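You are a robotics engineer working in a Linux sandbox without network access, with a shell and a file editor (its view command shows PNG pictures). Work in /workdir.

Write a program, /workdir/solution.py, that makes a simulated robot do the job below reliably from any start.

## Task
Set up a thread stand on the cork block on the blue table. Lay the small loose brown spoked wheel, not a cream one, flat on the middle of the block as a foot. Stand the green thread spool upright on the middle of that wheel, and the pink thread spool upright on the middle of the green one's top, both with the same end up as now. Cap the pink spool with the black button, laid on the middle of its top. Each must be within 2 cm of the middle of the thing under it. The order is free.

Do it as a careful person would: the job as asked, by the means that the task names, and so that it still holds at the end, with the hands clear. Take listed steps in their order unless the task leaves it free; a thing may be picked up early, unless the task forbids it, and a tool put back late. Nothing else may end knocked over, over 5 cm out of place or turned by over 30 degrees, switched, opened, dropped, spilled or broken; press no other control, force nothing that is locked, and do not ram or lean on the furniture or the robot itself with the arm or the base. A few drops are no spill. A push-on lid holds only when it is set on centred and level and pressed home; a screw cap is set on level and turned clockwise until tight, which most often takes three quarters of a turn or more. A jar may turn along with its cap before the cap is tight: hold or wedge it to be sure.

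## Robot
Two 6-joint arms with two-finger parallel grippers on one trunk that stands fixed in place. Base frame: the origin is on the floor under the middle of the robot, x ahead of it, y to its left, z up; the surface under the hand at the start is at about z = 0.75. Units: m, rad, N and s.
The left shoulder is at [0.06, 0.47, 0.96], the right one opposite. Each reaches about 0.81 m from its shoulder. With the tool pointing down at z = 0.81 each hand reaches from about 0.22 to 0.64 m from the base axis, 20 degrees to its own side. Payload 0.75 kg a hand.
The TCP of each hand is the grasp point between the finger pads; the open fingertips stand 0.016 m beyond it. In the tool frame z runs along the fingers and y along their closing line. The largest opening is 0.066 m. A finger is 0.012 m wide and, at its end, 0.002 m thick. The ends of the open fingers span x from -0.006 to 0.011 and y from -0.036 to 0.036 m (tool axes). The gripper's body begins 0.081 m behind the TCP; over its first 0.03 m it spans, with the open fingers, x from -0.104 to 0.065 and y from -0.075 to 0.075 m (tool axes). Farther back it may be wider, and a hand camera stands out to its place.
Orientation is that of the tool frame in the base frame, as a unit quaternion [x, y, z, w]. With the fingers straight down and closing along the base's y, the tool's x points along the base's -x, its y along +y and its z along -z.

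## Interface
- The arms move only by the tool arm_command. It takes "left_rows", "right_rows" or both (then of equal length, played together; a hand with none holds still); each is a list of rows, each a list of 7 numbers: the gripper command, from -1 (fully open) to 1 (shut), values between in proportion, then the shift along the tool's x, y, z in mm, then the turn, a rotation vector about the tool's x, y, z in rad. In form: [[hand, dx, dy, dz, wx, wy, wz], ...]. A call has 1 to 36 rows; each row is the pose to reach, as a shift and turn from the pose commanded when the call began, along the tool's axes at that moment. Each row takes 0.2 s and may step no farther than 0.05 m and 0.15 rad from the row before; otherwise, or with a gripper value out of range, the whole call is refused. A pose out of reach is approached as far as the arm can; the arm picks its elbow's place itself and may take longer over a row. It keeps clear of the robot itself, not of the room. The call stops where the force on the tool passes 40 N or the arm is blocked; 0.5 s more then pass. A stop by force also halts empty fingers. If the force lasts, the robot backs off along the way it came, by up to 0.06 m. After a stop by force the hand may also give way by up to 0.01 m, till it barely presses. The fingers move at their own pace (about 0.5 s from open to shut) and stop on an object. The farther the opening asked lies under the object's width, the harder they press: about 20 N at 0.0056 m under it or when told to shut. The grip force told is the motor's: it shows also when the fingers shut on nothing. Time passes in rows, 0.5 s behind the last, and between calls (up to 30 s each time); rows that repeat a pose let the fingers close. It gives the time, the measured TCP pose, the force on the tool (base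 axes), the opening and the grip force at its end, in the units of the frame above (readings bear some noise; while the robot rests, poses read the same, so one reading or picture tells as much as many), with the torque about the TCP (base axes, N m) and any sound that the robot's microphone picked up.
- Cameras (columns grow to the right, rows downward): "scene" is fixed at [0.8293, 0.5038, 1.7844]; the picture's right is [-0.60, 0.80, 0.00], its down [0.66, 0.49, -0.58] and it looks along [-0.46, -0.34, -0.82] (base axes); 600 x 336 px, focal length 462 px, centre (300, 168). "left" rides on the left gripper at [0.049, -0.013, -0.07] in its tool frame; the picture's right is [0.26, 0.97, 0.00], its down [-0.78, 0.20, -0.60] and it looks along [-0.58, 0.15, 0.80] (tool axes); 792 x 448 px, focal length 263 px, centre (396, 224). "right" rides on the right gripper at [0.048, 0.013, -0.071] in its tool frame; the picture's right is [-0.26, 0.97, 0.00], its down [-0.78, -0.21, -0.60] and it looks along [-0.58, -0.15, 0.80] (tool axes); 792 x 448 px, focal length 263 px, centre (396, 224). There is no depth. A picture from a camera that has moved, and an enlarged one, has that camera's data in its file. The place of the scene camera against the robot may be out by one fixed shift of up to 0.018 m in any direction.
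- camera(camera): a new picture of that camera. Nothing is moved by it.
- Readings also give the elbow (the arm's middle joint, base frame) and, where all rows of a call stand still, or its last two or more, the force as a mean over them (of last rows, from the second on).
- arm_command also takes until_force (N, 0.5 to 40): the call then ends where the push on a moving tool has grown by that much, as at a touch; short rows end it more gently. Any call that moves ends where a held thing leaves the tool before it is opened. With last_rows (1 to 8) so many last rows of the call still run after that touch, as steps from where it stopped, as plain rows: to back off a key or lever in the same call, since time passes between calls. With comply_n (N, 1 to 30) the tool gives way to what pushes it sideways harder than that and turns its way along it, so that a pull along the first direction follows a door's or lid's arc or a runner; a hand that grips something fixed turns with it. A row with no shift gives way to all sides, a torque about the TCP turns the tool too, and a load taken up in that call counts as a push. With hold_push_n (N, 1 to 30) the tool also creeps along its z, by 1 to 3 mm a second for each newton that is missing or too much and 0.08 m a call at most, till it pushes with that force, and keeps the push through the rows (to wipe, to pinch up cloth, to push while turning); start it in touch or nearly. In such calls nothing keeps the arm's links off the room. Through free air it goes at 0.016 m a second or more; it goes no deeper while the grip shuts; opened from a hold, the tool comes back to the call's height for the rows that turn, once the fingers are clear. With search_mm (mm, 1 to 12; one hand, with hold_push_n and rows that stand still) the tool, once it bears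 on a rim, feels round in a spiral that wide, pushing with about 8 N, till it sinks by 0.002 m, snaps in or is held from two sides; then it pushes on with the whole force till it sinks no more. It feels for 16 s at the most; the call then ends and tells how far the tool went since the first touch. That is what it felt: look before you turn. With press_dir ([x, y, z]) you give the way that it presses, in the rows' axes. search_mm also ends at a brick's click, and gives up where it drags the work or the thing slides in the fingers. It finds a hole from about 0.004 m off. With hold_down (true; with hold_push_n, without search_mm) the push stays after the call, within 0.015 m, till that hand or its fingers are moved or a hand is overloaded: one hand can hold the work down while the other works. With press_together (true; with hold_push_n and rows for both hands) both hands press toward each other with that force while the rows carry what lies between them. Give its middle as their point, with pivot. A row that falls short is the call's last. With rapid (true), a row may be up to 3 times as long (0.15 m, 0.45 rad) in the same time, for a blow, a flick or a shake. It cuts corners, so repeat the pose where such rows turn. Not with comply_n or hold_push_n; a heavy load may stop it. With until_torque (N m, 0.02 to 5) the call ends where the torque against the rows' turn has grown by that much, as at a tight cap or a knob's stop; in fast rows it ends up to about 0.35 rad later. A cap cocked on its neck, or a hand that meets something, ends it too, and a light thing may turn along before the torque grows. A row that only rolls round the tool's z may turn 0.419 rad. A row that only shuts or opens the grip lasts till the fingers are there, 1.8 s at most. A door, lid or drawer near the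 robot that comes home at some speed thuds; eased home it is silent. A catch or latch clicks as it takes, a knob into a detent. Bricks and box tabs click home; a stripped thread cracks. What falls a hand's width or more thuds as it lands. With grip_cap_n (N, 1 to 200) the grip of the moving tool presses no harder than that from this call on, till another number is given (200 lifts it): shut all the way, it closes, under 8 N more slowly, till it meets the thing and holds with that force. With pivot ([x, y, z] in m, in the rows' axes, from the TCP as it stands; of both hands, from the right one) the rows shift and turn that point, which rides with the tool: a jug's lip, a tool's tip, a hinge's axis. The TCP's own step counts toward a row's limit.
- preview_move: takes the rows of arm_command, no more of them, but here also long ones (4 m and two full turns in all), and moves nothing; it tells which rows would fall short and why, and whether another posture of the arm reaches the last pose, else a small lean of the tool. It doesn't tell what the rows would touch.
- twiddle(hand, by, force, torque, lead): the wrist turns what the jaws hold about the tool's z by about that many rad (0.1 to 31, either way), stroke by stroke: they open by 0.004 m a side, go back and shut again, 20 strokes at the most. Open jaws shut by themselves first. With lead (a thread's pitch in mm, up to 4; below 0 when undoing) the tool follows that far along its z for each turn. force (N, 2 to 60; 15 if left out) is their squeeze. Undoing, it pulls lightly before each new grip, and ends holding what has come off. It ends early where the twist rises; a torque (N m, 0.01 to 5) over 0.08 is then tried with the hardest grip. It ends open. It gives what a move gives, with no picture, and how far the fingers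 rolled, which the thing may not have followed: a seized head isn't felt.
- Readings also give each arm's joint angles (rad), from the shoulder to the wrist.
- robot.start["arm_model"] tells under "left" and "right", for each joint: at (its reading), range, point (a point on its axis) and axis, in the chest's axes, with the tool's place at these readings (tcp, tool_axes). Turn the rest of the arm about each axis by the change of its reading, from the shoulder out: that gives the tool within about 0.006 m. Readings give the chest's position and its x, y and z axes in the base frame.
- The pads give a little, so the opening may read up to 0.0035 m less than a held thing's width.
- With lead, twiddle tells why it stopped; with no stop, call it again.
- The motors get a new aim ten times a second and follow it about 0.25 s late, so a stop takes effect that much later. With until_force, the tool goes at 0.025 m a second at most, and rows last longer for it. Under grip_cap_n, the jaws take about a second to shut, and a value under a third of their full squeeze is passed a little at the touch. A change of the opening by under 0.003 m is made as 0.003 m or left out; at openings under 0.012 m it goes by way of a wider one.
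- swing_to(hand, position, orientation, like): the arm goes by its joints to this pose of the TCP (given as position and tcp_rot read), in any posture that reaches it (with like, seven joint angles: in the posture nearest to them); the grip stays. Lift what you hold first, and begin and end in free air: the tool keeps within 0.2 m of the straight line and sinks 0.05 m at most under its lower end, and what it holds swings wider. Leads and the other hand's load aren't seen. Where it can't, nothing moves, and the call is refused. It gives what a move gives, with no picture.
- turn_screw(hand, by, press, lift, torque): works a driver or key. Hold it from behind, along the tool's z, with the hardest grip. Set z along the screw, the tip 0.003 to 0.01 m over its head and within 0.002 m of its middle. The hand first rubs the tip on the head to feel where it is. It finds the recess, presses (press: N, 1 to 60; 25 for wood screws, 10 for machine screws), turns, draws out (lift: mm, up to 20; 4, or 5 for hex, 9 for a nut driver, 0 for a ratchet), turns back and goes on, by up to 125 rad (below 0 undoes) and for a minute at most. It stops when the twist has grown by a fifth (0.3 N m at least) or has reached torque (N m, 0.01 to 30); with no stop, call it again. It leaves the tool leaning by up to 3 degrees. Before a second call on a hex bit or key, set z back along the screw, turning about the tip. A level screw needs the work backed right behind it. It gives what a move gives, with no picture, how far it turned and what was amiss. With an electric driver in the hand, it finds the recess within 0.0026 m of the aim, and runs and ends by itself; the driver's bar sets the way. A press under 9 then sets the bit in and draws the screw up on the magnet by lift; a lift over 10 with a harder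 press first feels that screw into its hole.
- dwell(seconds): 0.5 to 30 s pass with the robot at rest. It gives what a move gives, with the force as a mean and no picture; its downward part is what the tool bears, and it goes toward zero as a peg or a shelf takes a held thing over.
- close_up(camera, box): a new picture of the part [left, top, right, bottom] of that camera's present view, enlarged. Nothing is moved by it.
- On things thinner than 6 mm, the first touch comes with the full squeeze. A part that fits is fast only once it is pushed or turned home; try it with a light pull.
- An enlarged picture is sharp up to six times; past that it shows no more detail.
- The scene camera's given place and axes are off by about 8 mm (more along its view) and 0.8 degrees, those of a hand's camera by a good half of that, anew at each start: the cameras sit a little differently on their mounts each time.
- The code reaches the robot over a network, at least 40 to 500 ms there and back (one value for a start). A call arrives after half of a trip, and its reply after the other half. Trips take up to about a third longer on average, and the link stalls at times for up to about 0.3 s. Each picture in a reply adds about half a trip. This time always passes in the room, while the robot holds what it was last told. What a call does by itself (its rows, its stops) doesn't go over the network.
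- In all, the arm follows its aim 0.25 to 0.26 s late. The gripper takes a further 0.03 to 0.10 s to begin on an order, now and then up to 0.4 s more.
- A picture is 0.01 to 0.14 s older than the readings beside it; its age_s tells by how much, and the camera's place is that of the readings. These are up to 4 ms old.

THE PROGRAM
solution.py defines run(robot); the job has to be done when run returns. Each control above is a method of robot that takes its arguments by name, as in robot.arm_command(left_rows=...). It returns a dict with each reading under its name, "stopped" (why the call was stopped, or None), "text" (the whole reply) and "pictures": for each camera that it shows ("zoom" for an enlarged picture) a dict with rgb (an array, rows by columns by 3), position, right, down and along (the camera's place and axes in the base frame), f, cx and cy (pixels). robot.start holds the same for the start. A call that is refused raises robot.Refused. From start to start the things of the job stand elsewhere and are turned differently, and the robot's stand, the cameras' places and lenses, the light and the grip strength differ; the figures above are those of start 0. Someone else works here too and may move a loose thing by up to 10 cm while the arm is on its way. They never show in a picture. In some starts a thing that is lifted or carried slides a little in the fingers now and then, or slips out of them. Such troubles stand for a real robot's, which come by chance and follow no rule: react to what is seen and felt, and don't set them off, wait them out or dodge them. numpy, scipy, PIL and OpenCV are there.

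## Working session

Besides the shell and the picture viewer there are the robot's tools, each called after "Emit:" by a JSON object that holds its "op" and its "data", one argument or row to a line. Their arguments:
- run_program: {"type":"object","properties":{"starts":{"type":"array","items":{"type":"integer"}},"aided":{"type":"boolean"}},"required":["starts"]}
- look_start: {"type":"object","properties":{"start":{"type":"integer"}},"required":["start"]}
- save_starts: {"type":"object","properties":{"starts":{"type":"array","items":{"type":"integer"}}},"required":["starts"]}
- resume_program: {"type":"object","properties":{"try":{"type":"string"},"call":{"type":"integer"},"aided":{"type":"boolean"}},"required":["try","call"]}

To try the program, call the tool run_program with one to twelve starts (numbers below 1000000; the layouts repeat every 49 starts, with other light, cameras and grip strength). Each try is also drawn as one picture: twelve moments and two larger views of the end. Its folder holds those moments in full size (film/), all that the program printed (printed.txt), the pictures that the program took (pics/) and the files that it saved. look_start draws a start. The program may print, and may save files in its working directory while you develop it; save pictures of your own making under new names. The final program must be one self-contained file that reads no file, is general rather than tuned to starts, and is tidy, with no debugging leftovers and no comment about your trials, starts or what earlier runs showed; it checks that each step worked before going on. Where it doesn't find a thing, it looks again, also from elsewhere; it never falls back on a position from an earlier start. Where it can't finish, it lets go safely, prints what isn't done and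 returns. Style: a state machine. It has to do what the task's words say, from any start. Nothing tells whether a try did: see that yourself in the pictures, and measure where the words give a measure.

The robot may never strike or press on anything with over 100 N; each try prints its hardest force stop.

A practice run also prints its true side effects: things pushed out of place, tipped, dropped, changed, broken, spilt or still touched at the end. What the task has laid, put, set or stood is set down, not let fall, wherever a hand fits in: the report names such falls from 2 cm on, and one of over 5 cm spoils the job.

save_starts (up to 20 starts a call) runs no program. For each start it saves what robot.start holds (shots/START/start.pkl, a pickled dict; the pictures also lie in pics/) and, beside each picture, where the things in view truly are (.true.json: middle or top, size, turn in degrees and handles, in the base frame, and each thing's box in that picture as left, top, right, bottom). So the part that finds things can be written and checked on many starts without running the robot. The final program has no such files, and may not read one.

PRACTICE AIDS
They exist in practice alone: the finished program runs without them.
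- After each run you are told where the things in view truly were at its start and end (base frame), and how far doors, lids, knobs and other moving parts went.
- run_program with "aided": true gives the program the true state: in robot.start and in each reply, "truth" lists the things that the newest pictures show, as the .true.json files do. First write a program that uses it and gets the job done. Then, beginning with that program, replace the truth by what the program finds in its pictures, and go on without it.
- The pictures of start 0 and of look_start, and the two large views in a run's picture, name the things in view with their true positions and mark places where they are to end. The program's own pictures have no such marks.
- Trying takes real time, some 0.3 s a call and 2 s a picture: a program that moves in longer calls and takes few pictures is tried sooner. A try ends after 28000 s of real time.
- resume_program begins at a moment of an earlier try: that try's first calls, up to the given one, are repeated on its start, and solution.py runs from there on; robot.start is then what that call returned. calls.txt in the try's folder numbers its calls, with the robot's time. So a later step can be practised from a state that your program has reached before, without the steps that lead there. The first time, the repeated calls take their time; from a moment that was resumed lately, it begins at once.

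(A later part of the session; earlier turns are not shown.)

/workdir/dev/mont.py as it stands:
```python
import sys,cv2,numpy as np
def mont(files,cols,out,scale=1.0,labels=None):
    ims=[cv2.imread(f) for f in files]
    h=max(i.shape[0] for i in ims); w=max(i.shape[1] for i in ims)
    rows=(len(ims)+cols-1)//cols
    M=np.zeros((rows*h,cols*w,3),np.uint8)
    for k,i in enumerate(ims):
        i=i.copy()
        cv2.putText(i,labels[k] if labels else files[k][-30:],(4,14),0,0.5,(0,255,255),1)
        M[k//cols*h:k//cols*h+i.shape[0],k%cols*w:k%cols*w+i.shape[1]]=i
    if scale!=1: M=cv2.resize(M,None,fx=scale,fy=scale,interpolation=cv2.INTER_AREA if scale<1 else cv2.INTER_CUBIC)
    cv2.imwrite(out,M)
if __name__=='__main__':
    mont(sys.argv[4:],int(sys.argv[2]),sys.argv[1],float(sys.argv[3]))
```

View /workdir/runs/004_start0/film.png

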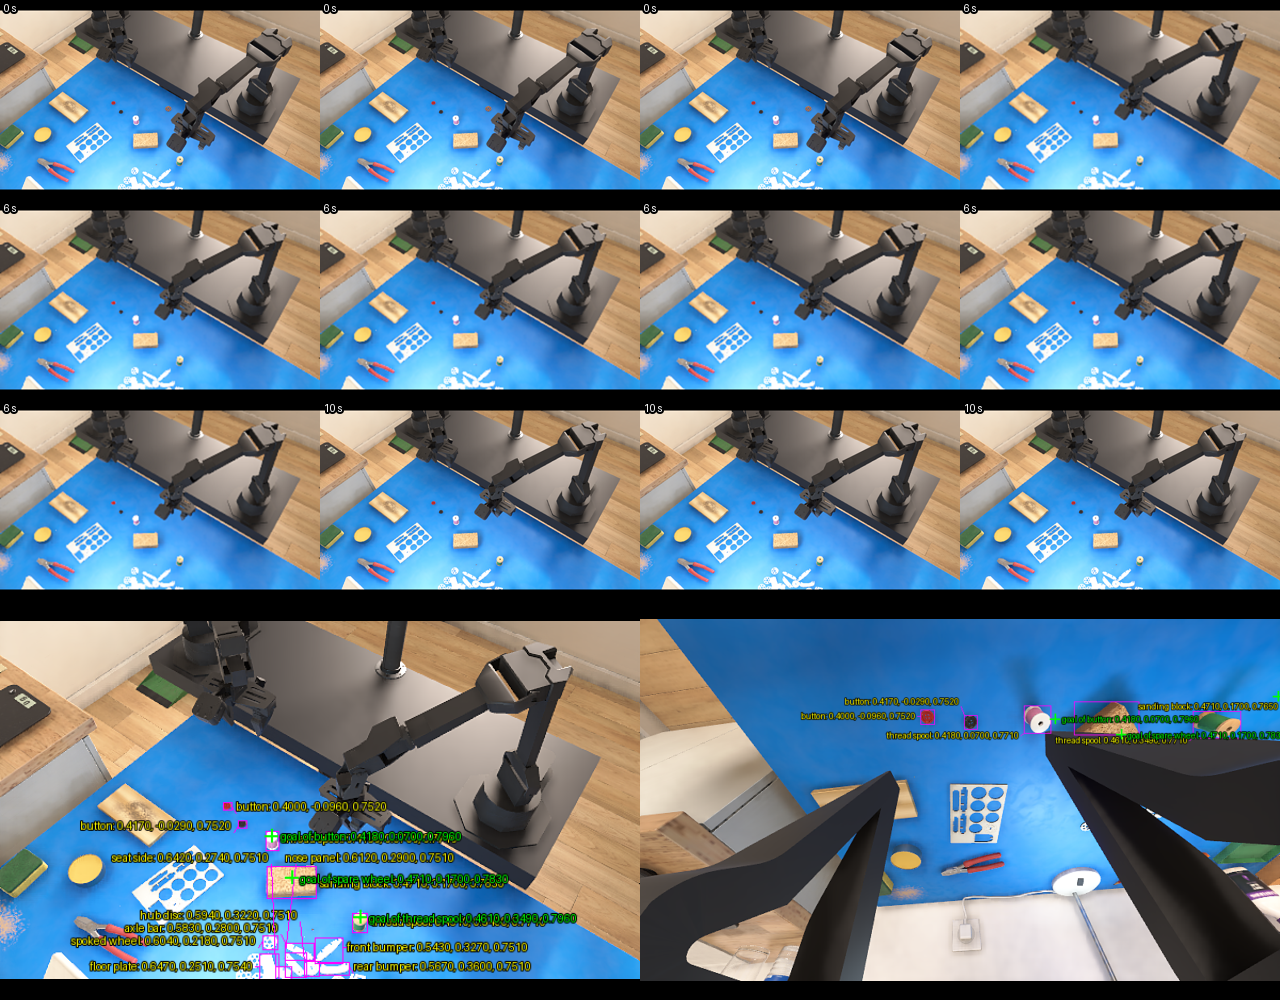

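```bash
cd /workdir; python3 - <<'E'
import pickle,json,numpy as np
log=pickle.load(open('runs/004_start0/log.pkl','rb'))
for n,kw,r in log[2:5]:
    print(n,kw,[k for k in r], [(t['name'],t.get('box')) for t in r['truth']][:6])
# reach
rows=[]
for s in range(40):
    T=json.load(open(f'shots/{s}/pics/000_scene.true.json'))['things']
    g=lambda n:[np.array(t['centre'][:2]) for t in T if t['name']==n]
    B=g('sanding block')[0]; W=g('spare wheel')[0]; S=g('thread spool'); b=g('button')[0]
    out=[]
    for p in (W,S[0],S[1],b):
        best=min((max(np.hypot(*(p-[0.06,y])),np.hypot(*(B-[0.06,y]))),h,np.hypot(*(p-[0.06,y]))) for y,h in((0.47,'L'),(-0.47,'R')))
        out.append('%s %.3f (%.2f)'%(best[1],best[0],best[2]))
    print(s,out)
E
python3 dev/mont.py view/m0.png 2 1 runs/004_start0/pics/003_zoom.png runs/004_start0/pics/004_zoom.png
```

```text
camera {'camera': 'left'} ['stopped', 'text', 'taken', 'truth', 'pictures'] [('spare wheel', None), ('sanding block', None), ('thread spool', None), ('thread spool', None), ('button', None), ('front bumper', None)]
close_up {'camera': 'scene', 'box': [200, 150, 380, 300]} ['stopped', 'text', '2.24 times; it has an f, cx and cy of its own', 'truth', 'pictures'] [('spare wheel', None), ('sanding block', None), ('thread spool', None), ('thread spool', None), ('button', None), ('front bumper', None)]
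close_up {'camera': 'left', 'box': [300, 50, 500, 220]} ['stopped', 'text', '2.64 times; it has an f, cx and cy of its own', 'truth', 'pictures'] [('spare wheel', None), ('sanding block', None), ('thread spool', None), ('thread spool', None), ('button', None), ('front bumper', None)]
0 ['L 0.509 (0.38)', 'L 0.509 (0.42)', 'L 0.537 (0.54)', 'L 0.614 (0.61)']
1 ['L 0.522 (0.52)', 'L 0.454 (0.35)', 'L 0.541 (0.54)', 'L 0.618 (0.62)']
2 ['L 0.618 (0.62)', 'L 0.456 (0.46)', 'L 0.650 (0.65)', 'L 0.648 (0.65)']
3 ['R 0.606 (0.48)', 'R 0.606 (0.53)', 'R 0.606 (0.37)', 'R 0.606 (0.46)']
4 ['L 0.619 (0.38)', 'L 0.619 (0.38)', 'L 0.619 (0.51)', 'L 0.646 (0.65)']
5 ['R 0.643 (0.55)', 'L 0.673 (0.61)', 'R 0.643 (0.47)', 'R 0.643 (0.56)']
6 ['R 0.594 (0.50)', 'R 0.594 (0.57)', 'R 0.594 (0.48)', 'R 0.594 (0.42)']
7 ['L 0.448 (0.27)', 'L 0.448 (0.33)', 'L 0.494 (0.49)', 'L 0.605 (0.60)']
8 ['L 0.648 (0.62)', 'L 0.648 (0.42)', 'L 0.648 (0.64)', 'R 0.676 (0.61)']
9 ['L 0.530 (0.41)', 'L 0.530 (0.31)', 'R 0.530 (0.47)', 'R 0.542 (0.54)']
10 ['L 0.564 (0.49)', 'L 0.564 (0.44)', 'L 0.564 (0.52)', 'L 0.659 (0.66)']
11 ['L 0.527 (0.53)', 'L 0.435 (0.22)', 'L 0.463 (0.46)', 'L 0.588 (0.59)']
12 ['L 0.427 (0.33)', 'L 0.427 (0.26)', 'L 0.508 (0.51)', 'L 0.492 (0.49)']
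13 ['L 0.617 (0.56)', 'L 0.617 (0.47)', 'L 0.617 (0.55)', 'L 0.648 (0.65)']
14 ['R 0.594 (0.46)', 'L 0.631 (0.40)', 'R 0.594 (0.39)', 'R 0.594 (0.43)']
15 ['R 0.573 (0.46)', 'L 0.691 (0.39)', 'R 0.573 (0.47)', 'R 0.573 (0.42)']
16 ['R 0.630 (0.34)', 'R 0.630 (0.46)', 'R 0.630 (0.49)', 'R 0.630 (0.46)']
17 ['R 0.591 (0.53)', 'R 0.653 (0.65)', 'R 0.591 (0.53)', 'R 0.591 (0.47)']
18 ['L 0.595 (0.60)', 'L 0.540 (0.48)', 'L 0.592 (0.59)', 'L 0.684 (0.68)']
19 ['L 0.655 (0.50)', 'L 0.655 (0.46)', 'R 0.655 (0.53)', 'R 0.655 (0.47)']
20 ['R 0.566 (0.52)', 'L 0.642 (0.48)', 'R 0.566 (0.44)', 'R 0.566 (0.45)']
21 ['R 0.533 (0.42)', 'R 0.533 (0.53)', 'R 0.533 (0.40)', 'R 0.533 (0.41)']
22 ['L 0.536 (0.45)', 'L 0.536 (0.41)', 'L 0.553 (0.55)', 'L 0.605 (0.61)']
23 ['L 0.688 (0.37)', 'L 0.688 (0.53)', 'R 0.654 (0.52)', 'R 0.654 (0.58)']
24 ['L 0.537 (0.30)', 'L 0.537 (0.37)', 'L 0.555 (0.55)', 'L 0.617 (0.62)']
25 ['L 0.644 (0.57)', 'L 0.644 (0.55)', 'R 0.645 (0.38)', 'R 0.645 (0.51)']
26 ['R 0.531 (0.53)', 'R 0.612 (0.61)', 'R 0.491 (0.47)', 'R 0.491 (0.38)']
27 ['L 0.515 (0.47)', 'L 0.515 (0.21)', 'L 0.515 (0.40)', 'L 0.565 (0.57)']
28 ['R 0.457 (0.35)', 'R 0.576 (0.58)', 'R 0.457 (0.35)', 'R 0.457 (0.43)']
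29 ['L 0.545 (0.46)', 'L 0.545 (0.44)', 'L 0.553 (0.55)', 'L 0.590 (0.59)']
30 ['L 0.620 (0.62)', 'L 0.548 (0.44)', 'L 0.642 (0.64)', 'L 0.644 (0.64)']
31 ['R 0.517 (0.32)', 'R 0.587 (0.59)', 'R 0.517 (0.42)', 'R 0.517 (0.41)']
32 ['L 0.567 (0.47)', 'L 0.567 (0.47)', 'L 0.567 (0.56)', 'L 0.639 (0.64)']
33 ['R 0.658 (0.47)', 'L 0.529 (0.50)', 'R 0.658 (0.55)', 'R 0.658 (0.46)']
34 ['R 0.450 (0.26)', 'R 0.581 (0.58)', 'R 0.450 (0.35)', 'R 0.450 (0.41)']
35 ['L 0.497 (0.50)', 'L 0.475 (0.44)', 'L 0.644 (0.64)', 'L 0.628 (0.63)']
36 ['L 0.452 (0.34)', 'L 0.502 (0.50)', 'L 0.495 (0.49)', 'L 0.652 (0.65)']
37 ['R 0.617 (0.49)', 'L 0.664 (0.49)', 'R 0.617 (0.47)', 'R 0.617 (0.45)']
38 ['L 0.578 (0.47)', 'L 0.578 (0.43)', 'R 0.646 (0.43)', 'R 0.646 (0.42)']
39 ['L 0.540 (0.47)', 'L 0.540 (0.37)', 'L 0.540 (0.53)', 'R 0.676 (0.47)']
```

View /workdir/view/m0.png

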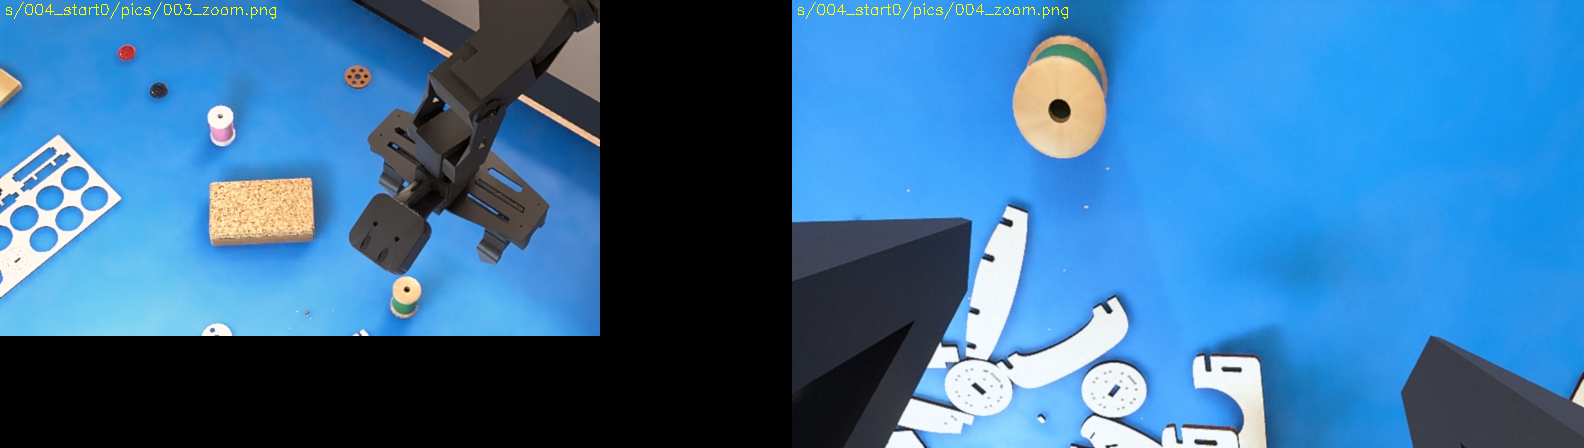

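```bash
cd /workdir; cat > dev/explib.py <<'E'
import numpy as np, pickle, time
from scipy.spatial.transform import Rotation as Rot
SH={'left':np.array([0.06,0.47]),'right':np.array([0.06,-0.47])}
def ori(psi,lean):
    return (Rot.from_euler('z',psi)*Rot.from_euler('y',-lean)).as_matrix()@np.diag([-1.,1,-1])
def az(h,p): d=np.asarray(p[:2])-SH[h]; return np.arctan2(d[1],d[0])
class X:
    def __init__(s,robot):
        s.robot=robot; s.r=robot.start; s.log=[('start',{},robot.start)]; s.g={'left':-1,'right':-1}; s.tag=None
        s.cmd={h:s.pose(h) for h in SH}
    def call(s,name,**kw):
        try: r=getattr(s.robot,name)(**kw)
        except s.robot.Refused as e:
            print('refused',name,e); return None
        if 'left_position' in r: s.r=r
        s.log.append((name,dict(kw,tag=s.tag,cmd=dict(s.cmd)),r))
        if r['stopped']: print('stopped',name,r['stopped'])
        return r
    def pose(s,h):
        return np.array(s.r[h+'_position']),Rot.from_quat(s.r[h+'_tcp_rot']).as_matrix()
    def rel(s,h,dp,dR=np.eye(3),step=0.03,hold=1,**kw):
        p,R=s.cmd[h]
        d=R.T@dp*1000; w=R.T@Rot.from_matrix(dR).as_rotvec()
        n=int(max(1,np.ceil(np.linalg.norm(dp)/step),np.ceil(np.linalg.norm(w)/0.12)))
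        rows=[[s.g[h],*(d*k/n),*(w*k/n)] for k in range(1,n+1)]
        rows+= [rows[-1]]*hold
        s.cmd[h]=(p+dp,dR@R)
        return s.call('arm_command',**{h+'_rows':[[float(v) for v in r] for r in rows]},**kw)
    def goto(s,h,p,R,it=1,**kw):
        for i in range(it):
            p0,R0=s.pose(h)
            s.rel(h,np.asarray(p)-p0,R@R0.T,**kw)
    def cam(s,c): return s.call('camera',camera=c)['pictures'][c]
    def zoom(s,c,box): return s.call('close_up',camera=c,box=[float(b) for b in box])['pictures']['zoom']
    def truth(s,name): return [np.array(t['centre']) for t in s.robot.start['truth'] if t['name']==name]
    def save(s): pickle.dump(s.log,open('log.pkl','wb'))
E
cat > dev/exp2.py <<'E'
def run(robot):
    x=X(robot); h='left'
    W=x.truth('spare wheel')[0]
    x.goto('right',[0.3,-0.45,1.05],ori(0,0))
    rng=np.random.default_rng(0)
    a=az(h,W)
    x.tag='wide'
    for dpsi,lean,z,back in [(0,0,0.95,0.03),(0,0,0.88,0.03),(0.6,0,0.88,0.03),(1.2,0,0.88,0.03),(-0.6,0,0.88,0.03),(0,0.3,0.88,0.07),(0,0.55,0.88,0.1),(0.5,0.4,0.88,0.08),(-0.5,0.4,0.88,0.08),(0,-0.3,0.9,-0.02),(0,0,0.86,0.03)]:
        psi=a+dpsi
        p=np.r_[W[:2]+back*np.array([np.cos(psi),np.sin(psi)])*(-1),z]
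        p[:2]+=0.0
        x.goto(h,p,ori(psi,lean)); x.cam(h)
    x.tag='small'
    u=np.array([np.cos(a),np.sin(a),0]); v=np.array([-u[1],u[0],0]); w=np.array([0,0,1.])
    for d in (u,v,w):
        for sgn in (1,-1):
            for k in range(5):
                x.rel(h,d*sgn*0.004,hold=0); x.call('dwell',seconds=0.5); x.cam(h)
    x.save()
E
cat dev/explib.py dev/exp2.py > solution.py
```

```text
(no output)
```

Emit:
{"op": "run_program", "data": {
  "starts": [10,59,18],
  "aided": true
}}

```text
start 10: the program ran to its end; ended at 98 s after 113 calls; force stops 0; side effects: none; picture: runs/005_start10/film.png
truly, at the start (base frame, m): spare wheel middle [0.374, 0.089, 0.751], turned -178.0 degrees; sanding block middle [0.476, 0.089, 0.765], turned -21.0 degrees; thread spool middle [0.348, 0.143, 0.771], turned 163.0 degrees; thread spool middle [0.36, 0.041, 0.771], turned 132.0 degrees; button middle [0.428, -0.077, 0.752], turned -81.0 degrees; button middle [0.4, -0.138, 0.752], turned -90.0 degrees; front bumper middle [0.543, 0.327, 0.751], turned -12.0 degrees; axle bar middle [0.583, 0.28, 0.751], turned -80.0 degrees; spoked wheel middle [0.604, 0.218, 0.751], turned 6.0 degrees; rear bumper middle [0.567, 0.36, 0.751], turned -49.0 degrees; hub disc middle [0.594, 0.322, 0.751], turned -132.0 degrees; nose panel middle [0.612, 0.29, 0.751], turned -101.0 degrees; floor plate middle [0.647, 0.251, 0.754], turned -123.0 degrees; hub disc middle [0.586, 0.383, 0.751], turned -25.0 degrees; seat side middle [0.642, 0.274, 0.751], turned -68.0 degrees; spoked wheel middle [0.653, 0.218, 0.751], turned 10.0 degrees
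truly, at the end (base frame, m): spare wheel middle [0.374, 0.089, 0.751], turned -178.0 degrees; sanding block middle [0.476, 0.089, 0.765], turned -21.0 degrees; thread spool middle [0.348, 0.143, 0.771], turned 163.0 degrees; thread spool middle [0.36, 0.041, 0.771], turned 132.0 degrees; button middle [0.428, -0.077, 0.752], turned -81.0 degrees; wood chip middle [0.528, 0.274, 0.751], turned -102.0 degrees; button middle [0.4, -0.138, 0.752], turned -90.0 degrees; spoked wheel middle [0.604, 0.218, 0.751], turned 6.0 degrees; axle bar middle [0.583, 0.28, 0.751], turned -80.0 degrees; front bumper middle [0.543, 0.327, 0.751], turned -12.0 degrees; plywood sheet middle [0.625, -0.035, 0.751], turned -8.0 degrees; nose panel middle [0.612, 0.29, 0.751], turned -101.0 degrees; hub disc middle [0.594, 0.322, 0.751], turned -132.0 degrees; floor plate middle [0.647, 0.251, 0.754], turned -123.0 degrees; rear bumper middle [0.567, 0.36, 0.751], turned -49.0 degrees; seat side middle [0.642, 0.274, 0.751], turned -68.0 degrees

start 59: the program ran to its end; ended at 93 s after 113 calls; force stops 0; side effects: none; picture: runs/005_start59/film.png
truly, at the start (base frame, m): spare wheel middle [0.374, 0.089, 0.751], turned -178.0 degrees; sanding block middle [0.476, 0.089, 0.765], turned -20.0 degrees; thread spool middle [0.348, 0.143, 0.771], turned 163.0 degrees; thread spool middle [0.36, 0.041, 0.771], turned 132.0 degrees; button middle [0.428, -0.077, 0.752], turned -81.0 degrees; button middle [0.4, -0.138, 0.752], turned -90.0 degrees; front bumper middle [0.543, 0.327, 0.751], turned -12.0 degrees; axle bar middle [0.583, 0.28, 0.751], turned -80.0 degrees; spoked wheel middle [0.604, 0.218, 0.751], turned 6.0 degrees; rear bumper middle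 [0.567, 0.36, 0.751], turned -49.0 degrees; hub disc middle [0.594, 0.322, 0.751], turned -132.0 degrees; nose panel middle [0.612, 0.29, 0.751], turned -101.0 degrees; hub disc middle [0.586, 0.383, 0.751], turned -25.0 degrees; seat side middle [0.642, 0.274, 0.751], turned -68.0 degrees; floor plate middle [0.647, 0.251, 0.754], turned -123.0 degrees; spoked wheel middle [0.653, 0.219, 0.751], turned 10.0 degrees
truly, at the end (base frame, m): spare wheel middle [0.374, 0.089, 0.751], turned -178.0 degrees; sanding block middle [0.476, 0.089, 0.765], turned -20.0 degrees; thread spool middle [0.348, 0.143, 0.771], turned 163.0 degrees; thread spool middle [0.36, 0.041, 0.771], turned 132.0 degrees; button middle [0.428, -0.077, 0.752], turned -81.0 degrees; wood chip middle [0.528, 0.274, 0.751], turned -102.0 degrees; button middle [0.4, -0.138, 0.752], turned -90.0 degrees; spoked wheel middle [0.604, 0.218, 0.751], turned 6.0 degrees; axle bar middle [0.583, 0.28, 0.751], turned -80.0 degrees; front bumper middle [0.543, 0.327, 0.751], turned -12.0 degrees; plywood sheet middle [0.625, -0.035, 0.751], turned -8.0 degrees; nose panel middle [0.612, 0.29, 0.751], turned -101.0 degrees; hub disc middle [0.594, 0.322, 0.751], turned -132.0 degrees; floor plate middle [0.647, 0.251, 0.754], turned -123.0 degrees; rear bumper middle [0.567, 0.36, 0.751], turned -49.0 degrees; seat side middle [0.642, 0.274, 0.751], turned -68.0 degrees

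start 18: the program ran to its end; ended at 88 s after 113 calls; force stops 0; side effects: none; picture: runs/005_start18/film.png
truly, at the start (base frame, m): spare wheel middle [0.38, -0.032, 0.751], turned -180.0 degrees; sanding block middle [0.471, 0.12, 0.765], turned 78.0 degrees; thread spool middle [0.332, 0.071, 0.771], turned -85.0 degrees; thread spool middle [0.418, -0.001, 0.771], turned -12.0 degrees; button middle [0.424, -0.109, 0.752], turned -148.0 degrees; button middle [0.4, -0.164, 0.752], turned -90.0 degrees; display base middle [0.555, -0.305, 0.756], turned -90.0 degrees; front bumper middle [0.543, 0.277, 0.751], turned -12.0 degrees; plywood sheet middle [0.625, -0.085, 0.751], turned -8.0 degrees; axle bar middle [0.583, 0.23, 0.751], turned -80.0 degrees; spoked wheel middle [0.604, 0.168, 0.751], turned 6.0 degrees; rear bumper middle [0.567, 0.31, 0.751], turned -49.0 degrees; hub disc middle [0.594, 0.272, 0.751], turned -132.0 degrees; nose panel middle [0.612, 0.24, 0.751], turned -101.0 degrees; hub disc middle [0.666, -0.054, 0.751], turned -8.0 degrees; hub disc middle [0.586, 0.333, 0.751], turned -25.0 degrees
truly, at the end (base frame, m): spare wheel middle [0.38, -0.032, 0.751], turned -180.0 degrees; sanding block middle [0.471, 0.12, 0.765], turned 78.0 degrees; thread spool middle [0.418, -0.001, 0.771], turned -12.0 degrees; button middle [0.424, -0.109, 0.752], turned -148.0 degrees; button middle [0.4, -0.164, 0.752], turned -90.0 degrees; plywood sheet middle [0.625, -0.085, 0.751], turned -8.0 degrees; spoked wheel middle [0.604, 0.168, 0.751], turned 6.0 degrees; hub disc middle [0.666, -0.054, 0.751], turned -8.0 degrees; axle bar middle [0.583, 0.23, 0.751], turned -80.0 degrees; spoked wheel middle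 [0.653, 0.169, 0.751], turned 10.0 degrees; front bumper middle [0.543, 0.277, 0.751], turned -12.0 degrees; display base middle [0.555, -0.305, 0.756], turned -90.0 degrees; floor plate middle [0.647, 0.201, 0.754], turned -123.0 degrees; nose panel middle [0.612, 0.24, 0.751], turned -101.0 degrees; seat side middle [0.642, 0.224, 0.751], turned -68.0 degrees; hub disc middle [0.594, 0.272, 0.751], turned -132.0 degrees
```

```bash
cd /workdir; python3 dev/mont.py view/m0.png 3 0.75 $(ls runs/005_start10/pics/*_left.png | sed -n 2,13p); python3 - <<'E'
import pickle,numpy as np
from scipy.spatial.transform import Rotation as Rot
np.set_printoptions(precision=1,suppress=True,linewidth=170)
log=pickle.load(open('runs/005_start10/log.pkl','rb'))
for n,kw,r in log:
    if n=='dwell' or (n=='arm_command' and kw['tag']=='wide'):
        p,R=kw['cmd']['left']
        Rm=Rot.from_quat(r['left_tcp_rot']).as_matrix()
        print(n[:3],(p-[0.37,0.1,0.86])*1000,'err',(np.array(r['left_position'])-p)*1000,np.degrees(Rot.from_matrix(Rm@R.T).as_rotvec()),'F',r.get('left_mean force',r['left_wrist_force']),r['left_joint angles'])
E
```

```text
arm [-15.1  12.3  90. ] err [0.2 3.8 1.5] [0.2 0.2 0.6] F [-11.3, 14.2, -3.4] [0.876, 0.387, 0.0, 1.398, 0.0, 1.361, 0.002]
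arm [-15.3   8.3  18.5] err [ 4.1 -0.   8.1] [-0.4 -0.7  0.3] F [4.0, -1.7, 6.6] [0.881, 0.469, 0.0, 1.494, -0.003, 1.164, -0.003]
arm [-28.9  -2.7  11.9] err [2.4 1.3 4.4] [-0.1 -0.6 -0.1] F [-7.3, 9.3, 0.4] [0.916, 0.487, 0.0, 1.499, 0.005, 1.159, 0.627]
arm [-26.9 -21.7  15.6] err [0.1 2.3 2.2] [ 0.  -0.3 -0. ] F [-11.9, 16.3, -1.0] [0.941, 0.529, 0.0, 1.422, 0.007, 1.189, 1.255]
arm [ 1.3 16.6 17.8] err [ -1.4  -0.6 -11. ] [ 1.2  0.9 -0.2] F [11.5, -14.0, -2.5] [0.853, 0.529, 0.0, 1.463, -0.007, 1.18, -0.627]
arm [-39.2  43.6  31. ] err [-1.2 -0.4 -5.7] [ 1.   0.9 -0.1] F [10.7, -11.9, -3.0] [0.887, 0.192, 0.0, 1.97, -0.023, 0.682, 0.023]
arm [-58.4  66.6  25.7] err [-0.1 -1.1 -5.3] [0.9 0.4 0.1] F [9.4, -11.8, -2.3] [0.883, 0.044, 0.0, 2.29, -0.026, 0.253, 0.028]
arm [-70.1  19.9  25.3] err [-0.1  2.9  3.4] [-0.2 -0.3  0.2] F [-5.0, 12.5, -0.2] [1.091, 0.178, 0.0, 2.011, -0.438, 0.67, 1.019]
arm [-11.   64.7  16.6] err [-2.2  0.3  2. ] [-0.1 -0.1  0. ] F [-12.5, 8.2, 0.1] [0.684, 0.213, 0.0, 1.991, 0.407, 0.665, -0.99]
arm [ 19.  -26.8  38. ] err [3.1 1.2 1.7] [-0.2 -0.  -0. ] F [-21.7, 27.3, -4.9] [0.873, 0.927, 0.0, 0.653, 0.0, 1.864, -0.01]
arm [-18.2  11.   -1.7] err [  1.3   1.1 -10.5] [1.2 1.  0.1] F [13.3, -15.5, -3.0] [0.885, 0.532, 0.0, 1.525, 0.0, 1.114, 0.007]
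dwe [-15.7   7.9  -1.7] err [ 0.3  2.  -7.6] [0.8 0.7 0.1] F [-5.73, 7.35, -5.81] [0.885, 0.532, 0.0, 1.517, -0.002, 1.115, 0.007]
dwe [-13.1   4.8  -1.7] err [ 0.3  2.1 -3.3] [0.4 0.4 0. ] F [-7.86, 10.39, -3.67] [0.887, 0.532, 0.0, 1.501, -0.002, 1.121, 0.007]
dwe [-10.6   1.7  -1.7] err [0.5 1.1 1.6] [-0.  -0.1  0. ] F [-11.16, 14.13, -1.14] [0.887, 0.532, 0.0, 1.482, -0.002, 1.129, 0.007]
dwe [-8.  -1.4 -1.7] err [0.1 1.8 2.1] [-0.  -0.1  0. ] F [-11.48, 14.97, -0.57] [0.887, 0.541, 0.0, 1.464, -0.002, 1.136, 0.007]
dwe [-5.5 -4.5 -1.7] err [0.8 0.7 1.6] [-0.2 -0.1  0. ] F [-12.11, 15.13, -0.58] [0.887, 0.557, 0.0, 1.438, -0.002, 1.147, 0.007]
dwe [-8.  -1.4 -1.7] err [ 2.  -0.9 -0.5] [0.2 0.1 0. ] F [6.95, -8.15, 3.06] [0.887, 0.557, 0.0, 1.445, -0.002, 1.145, 0.007]
dwe [-10.6   1.7  -1.7] err [ 0.5  0.8 -6.6] [0.8 0.6 0. ] F [11.16, -12.56, -0.34] [0.887, 0.557, 0.0, 1.47, -0.002, 1.136, 0.007]
dwe [-13.1   4.8  -1.7] err [ -0.6   2.  -12. ] [1.3 1.1 0. ] F [13.34, -15.98, -3.24] [0.887, 0.555, 0.0, 1.494, -0.002, 1.126, 0.007]
dwe [-15.7   7.9  -1.7] err [ -0.7   2.4 -10.3] [1.2 1.  0. ] F [11.97, -14.05, -3.3] [0.887, 0.538, 0.0, 1.518, -0.002, 1.117, 0.007]
dwe [-18.2  11.   -1.7] err [-1.5  2.9 -9.9] [1.2 1.  0. ] F [12.96, -15.65, -3.15] [0.888, 0.522, 0.0, 1.541, -0.002, 1.107, 0.007]
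dwe [-15.1  13.5  -1.7] err [-2.7  1.9 -9.5] [1.2 0.9 0.1] F [7.29, -9.34, -3.78] [0.883, 0.522, 0.0, 1.543, -0.002, 1.107, 0.003]
dwe [-12.1  16.1  -1.7] err [-2.3  1.9 -9.2] [1.2 0.9 0. ] F [2.78, -4.39, -3.75] [0.873, 0.52, 0.0, 1.543, -0.002, 1.107, -0.007]
dwe [-9.  18.6 -1.7] err [-2.   1.5 -8.6] [1.1 0.9 0. ] F [-1.75, 0.88, -5.16] [0.864, 0.52, 0.0, 1.541, -0.002, 1.107, -0.016]
dwe [-5.9 21.2 -1.7] err [-2.6  0.8 -8.1] [1.  0.8 0. ] F [-1.5, 0.74, -4.29] [0.859, 0.518, 0.0, 1.541, -0.002, 1.107, -0.021]
dwe [-2.8 23.7 -1.7] err [-2.   1.  -7.3] [1.  0.7 0.1] F [0.84, -2.02, -4.06] [0.848, 0.518, 0.0, 1.539, -0.002, 1.107, -0.031]
dwe [-5.9 21.2 -1.7] err [ 0.1  2.  -6.9] [0.8 0.7 0. ] F [0.35, 0.32, -3.65] [0.852, 0.518, 0.0, 1.539, -0.002, 1.107, -0.028]
dwe [-9.  18.6 -1.7] err [-0.3  1.4 -6.4] [0.8 0.7 0. ] F [3.81, -3.5, -2.11] [0.862, 0.517, 0.0, 1.538, -0.002, 1.107, -0.017]
dwe [-12.1  16.1  -1.7] err [ 0.2  1.8 -6.5] [0.8 0.6 0. ] F [7.6, -7.93, -0.75] [0.869, 0.517, 0.0, 1.539, -0.002, 1.107, -0.01]
dwe [-15.1  13.5  -1.7] err [ 0.5  2.1 -6.3] [0.8 0.6 0. ] F [2.53, -1.75, -1.67] [0.876, 0.517, 0.0, 1.539, -0.002, 1.105, -0.002]
dwe [-18.2  11.   -1.7] err [ 0.1  1.5 -6.3] [0.7 0.6 0. ] F [3.28, -3.02, -1.39] [0.887, 0.517, 0.0, 1.539, -0.002, 1.105, 0.007]
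dwe [-18.2  11.    2.3] err [-0.6  2.2 -9.5] [1.  0.8 0. ] F [0.15, 1.18, -5.98] [0.887, 0.515, 0.0, 1.539, -0.002, 1.112, 0.007]
dwe [-18.2  11.    6.3] err [ -1.6   3.1 -12.4] [1.3 1.1 0. ] F [-1.86, 2.53, -7.57] [0.887, 0.515, 0.0, 1.536, -0.002, 1.124, 0.007]
dwe [-18.2  11.   10.3] err [ -1.9   3.5 -14.8] [1.4 1.1 0. ] F [-1.66, 2.32, -8.6] [0.887, 0.513, 0.0, 1.532, -0.002, 1.133, 0.007]
dwe [-18.2  11.   14.3] err [ -1.6   3.1 -14.7] [1.4 1.1 0. ] F [-1.76, 2.33, -8.9] [0.887, 0.508, 0.0, 1.525, -0.002, 1.143, 0.007]
dwe [-18.2  11.   18.3] err [ -1.7   3.4 -14.4] [1.4 1.1 0. ] F [0.16, -0.15, -8.44] [0.888, 0.501, 0.0, 1.524, -0.002, 1.154, 0.007]
dwe [-18.2  11.   14.3] err [-1.3  2.7 -9.6] [1.3 1.1 0. ] F [2.8, -2.91, -3.87] [0.888, 0.499, 0.0, 1.522, -0.002, 1.154, 0.007]
dwe [-18.2  11.   10.3] err [ 0.1  1.1 -5.5] [0.8 0.6 0. ] F [6.98, -8.57, -0.19] [0.888, 0.499, 0.0, 1.522, -0.002, 1.141, 0.007]
dwe [-18.2  11.    6.3] err [ 1.2  0.  -2.3] [0.4 0.3 0. ] F [7.26, -8.88, 2.08] [0.888, 0.497, 0.0, 1.525, -0.002, 1.129, 0.007]
dwe [-18.2  11.    2.3] err [ 1.2  0.1 -0.5] [0.2 0.1 0. ] F [6.02, -7.68, 2.99] [0.887, 0.497, 0.0, 1.534, -0.002, 1.115, 0.007]
dwe [-18.2  11.   -1.7] err [ 1.3 -0.3  2.3] [-0.  -0.1  0. ] F [4.08, -4.86, 4.45] [0.887, 0.499, 0.0, 1.538, -0.002, 1.105, 0.007]
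```

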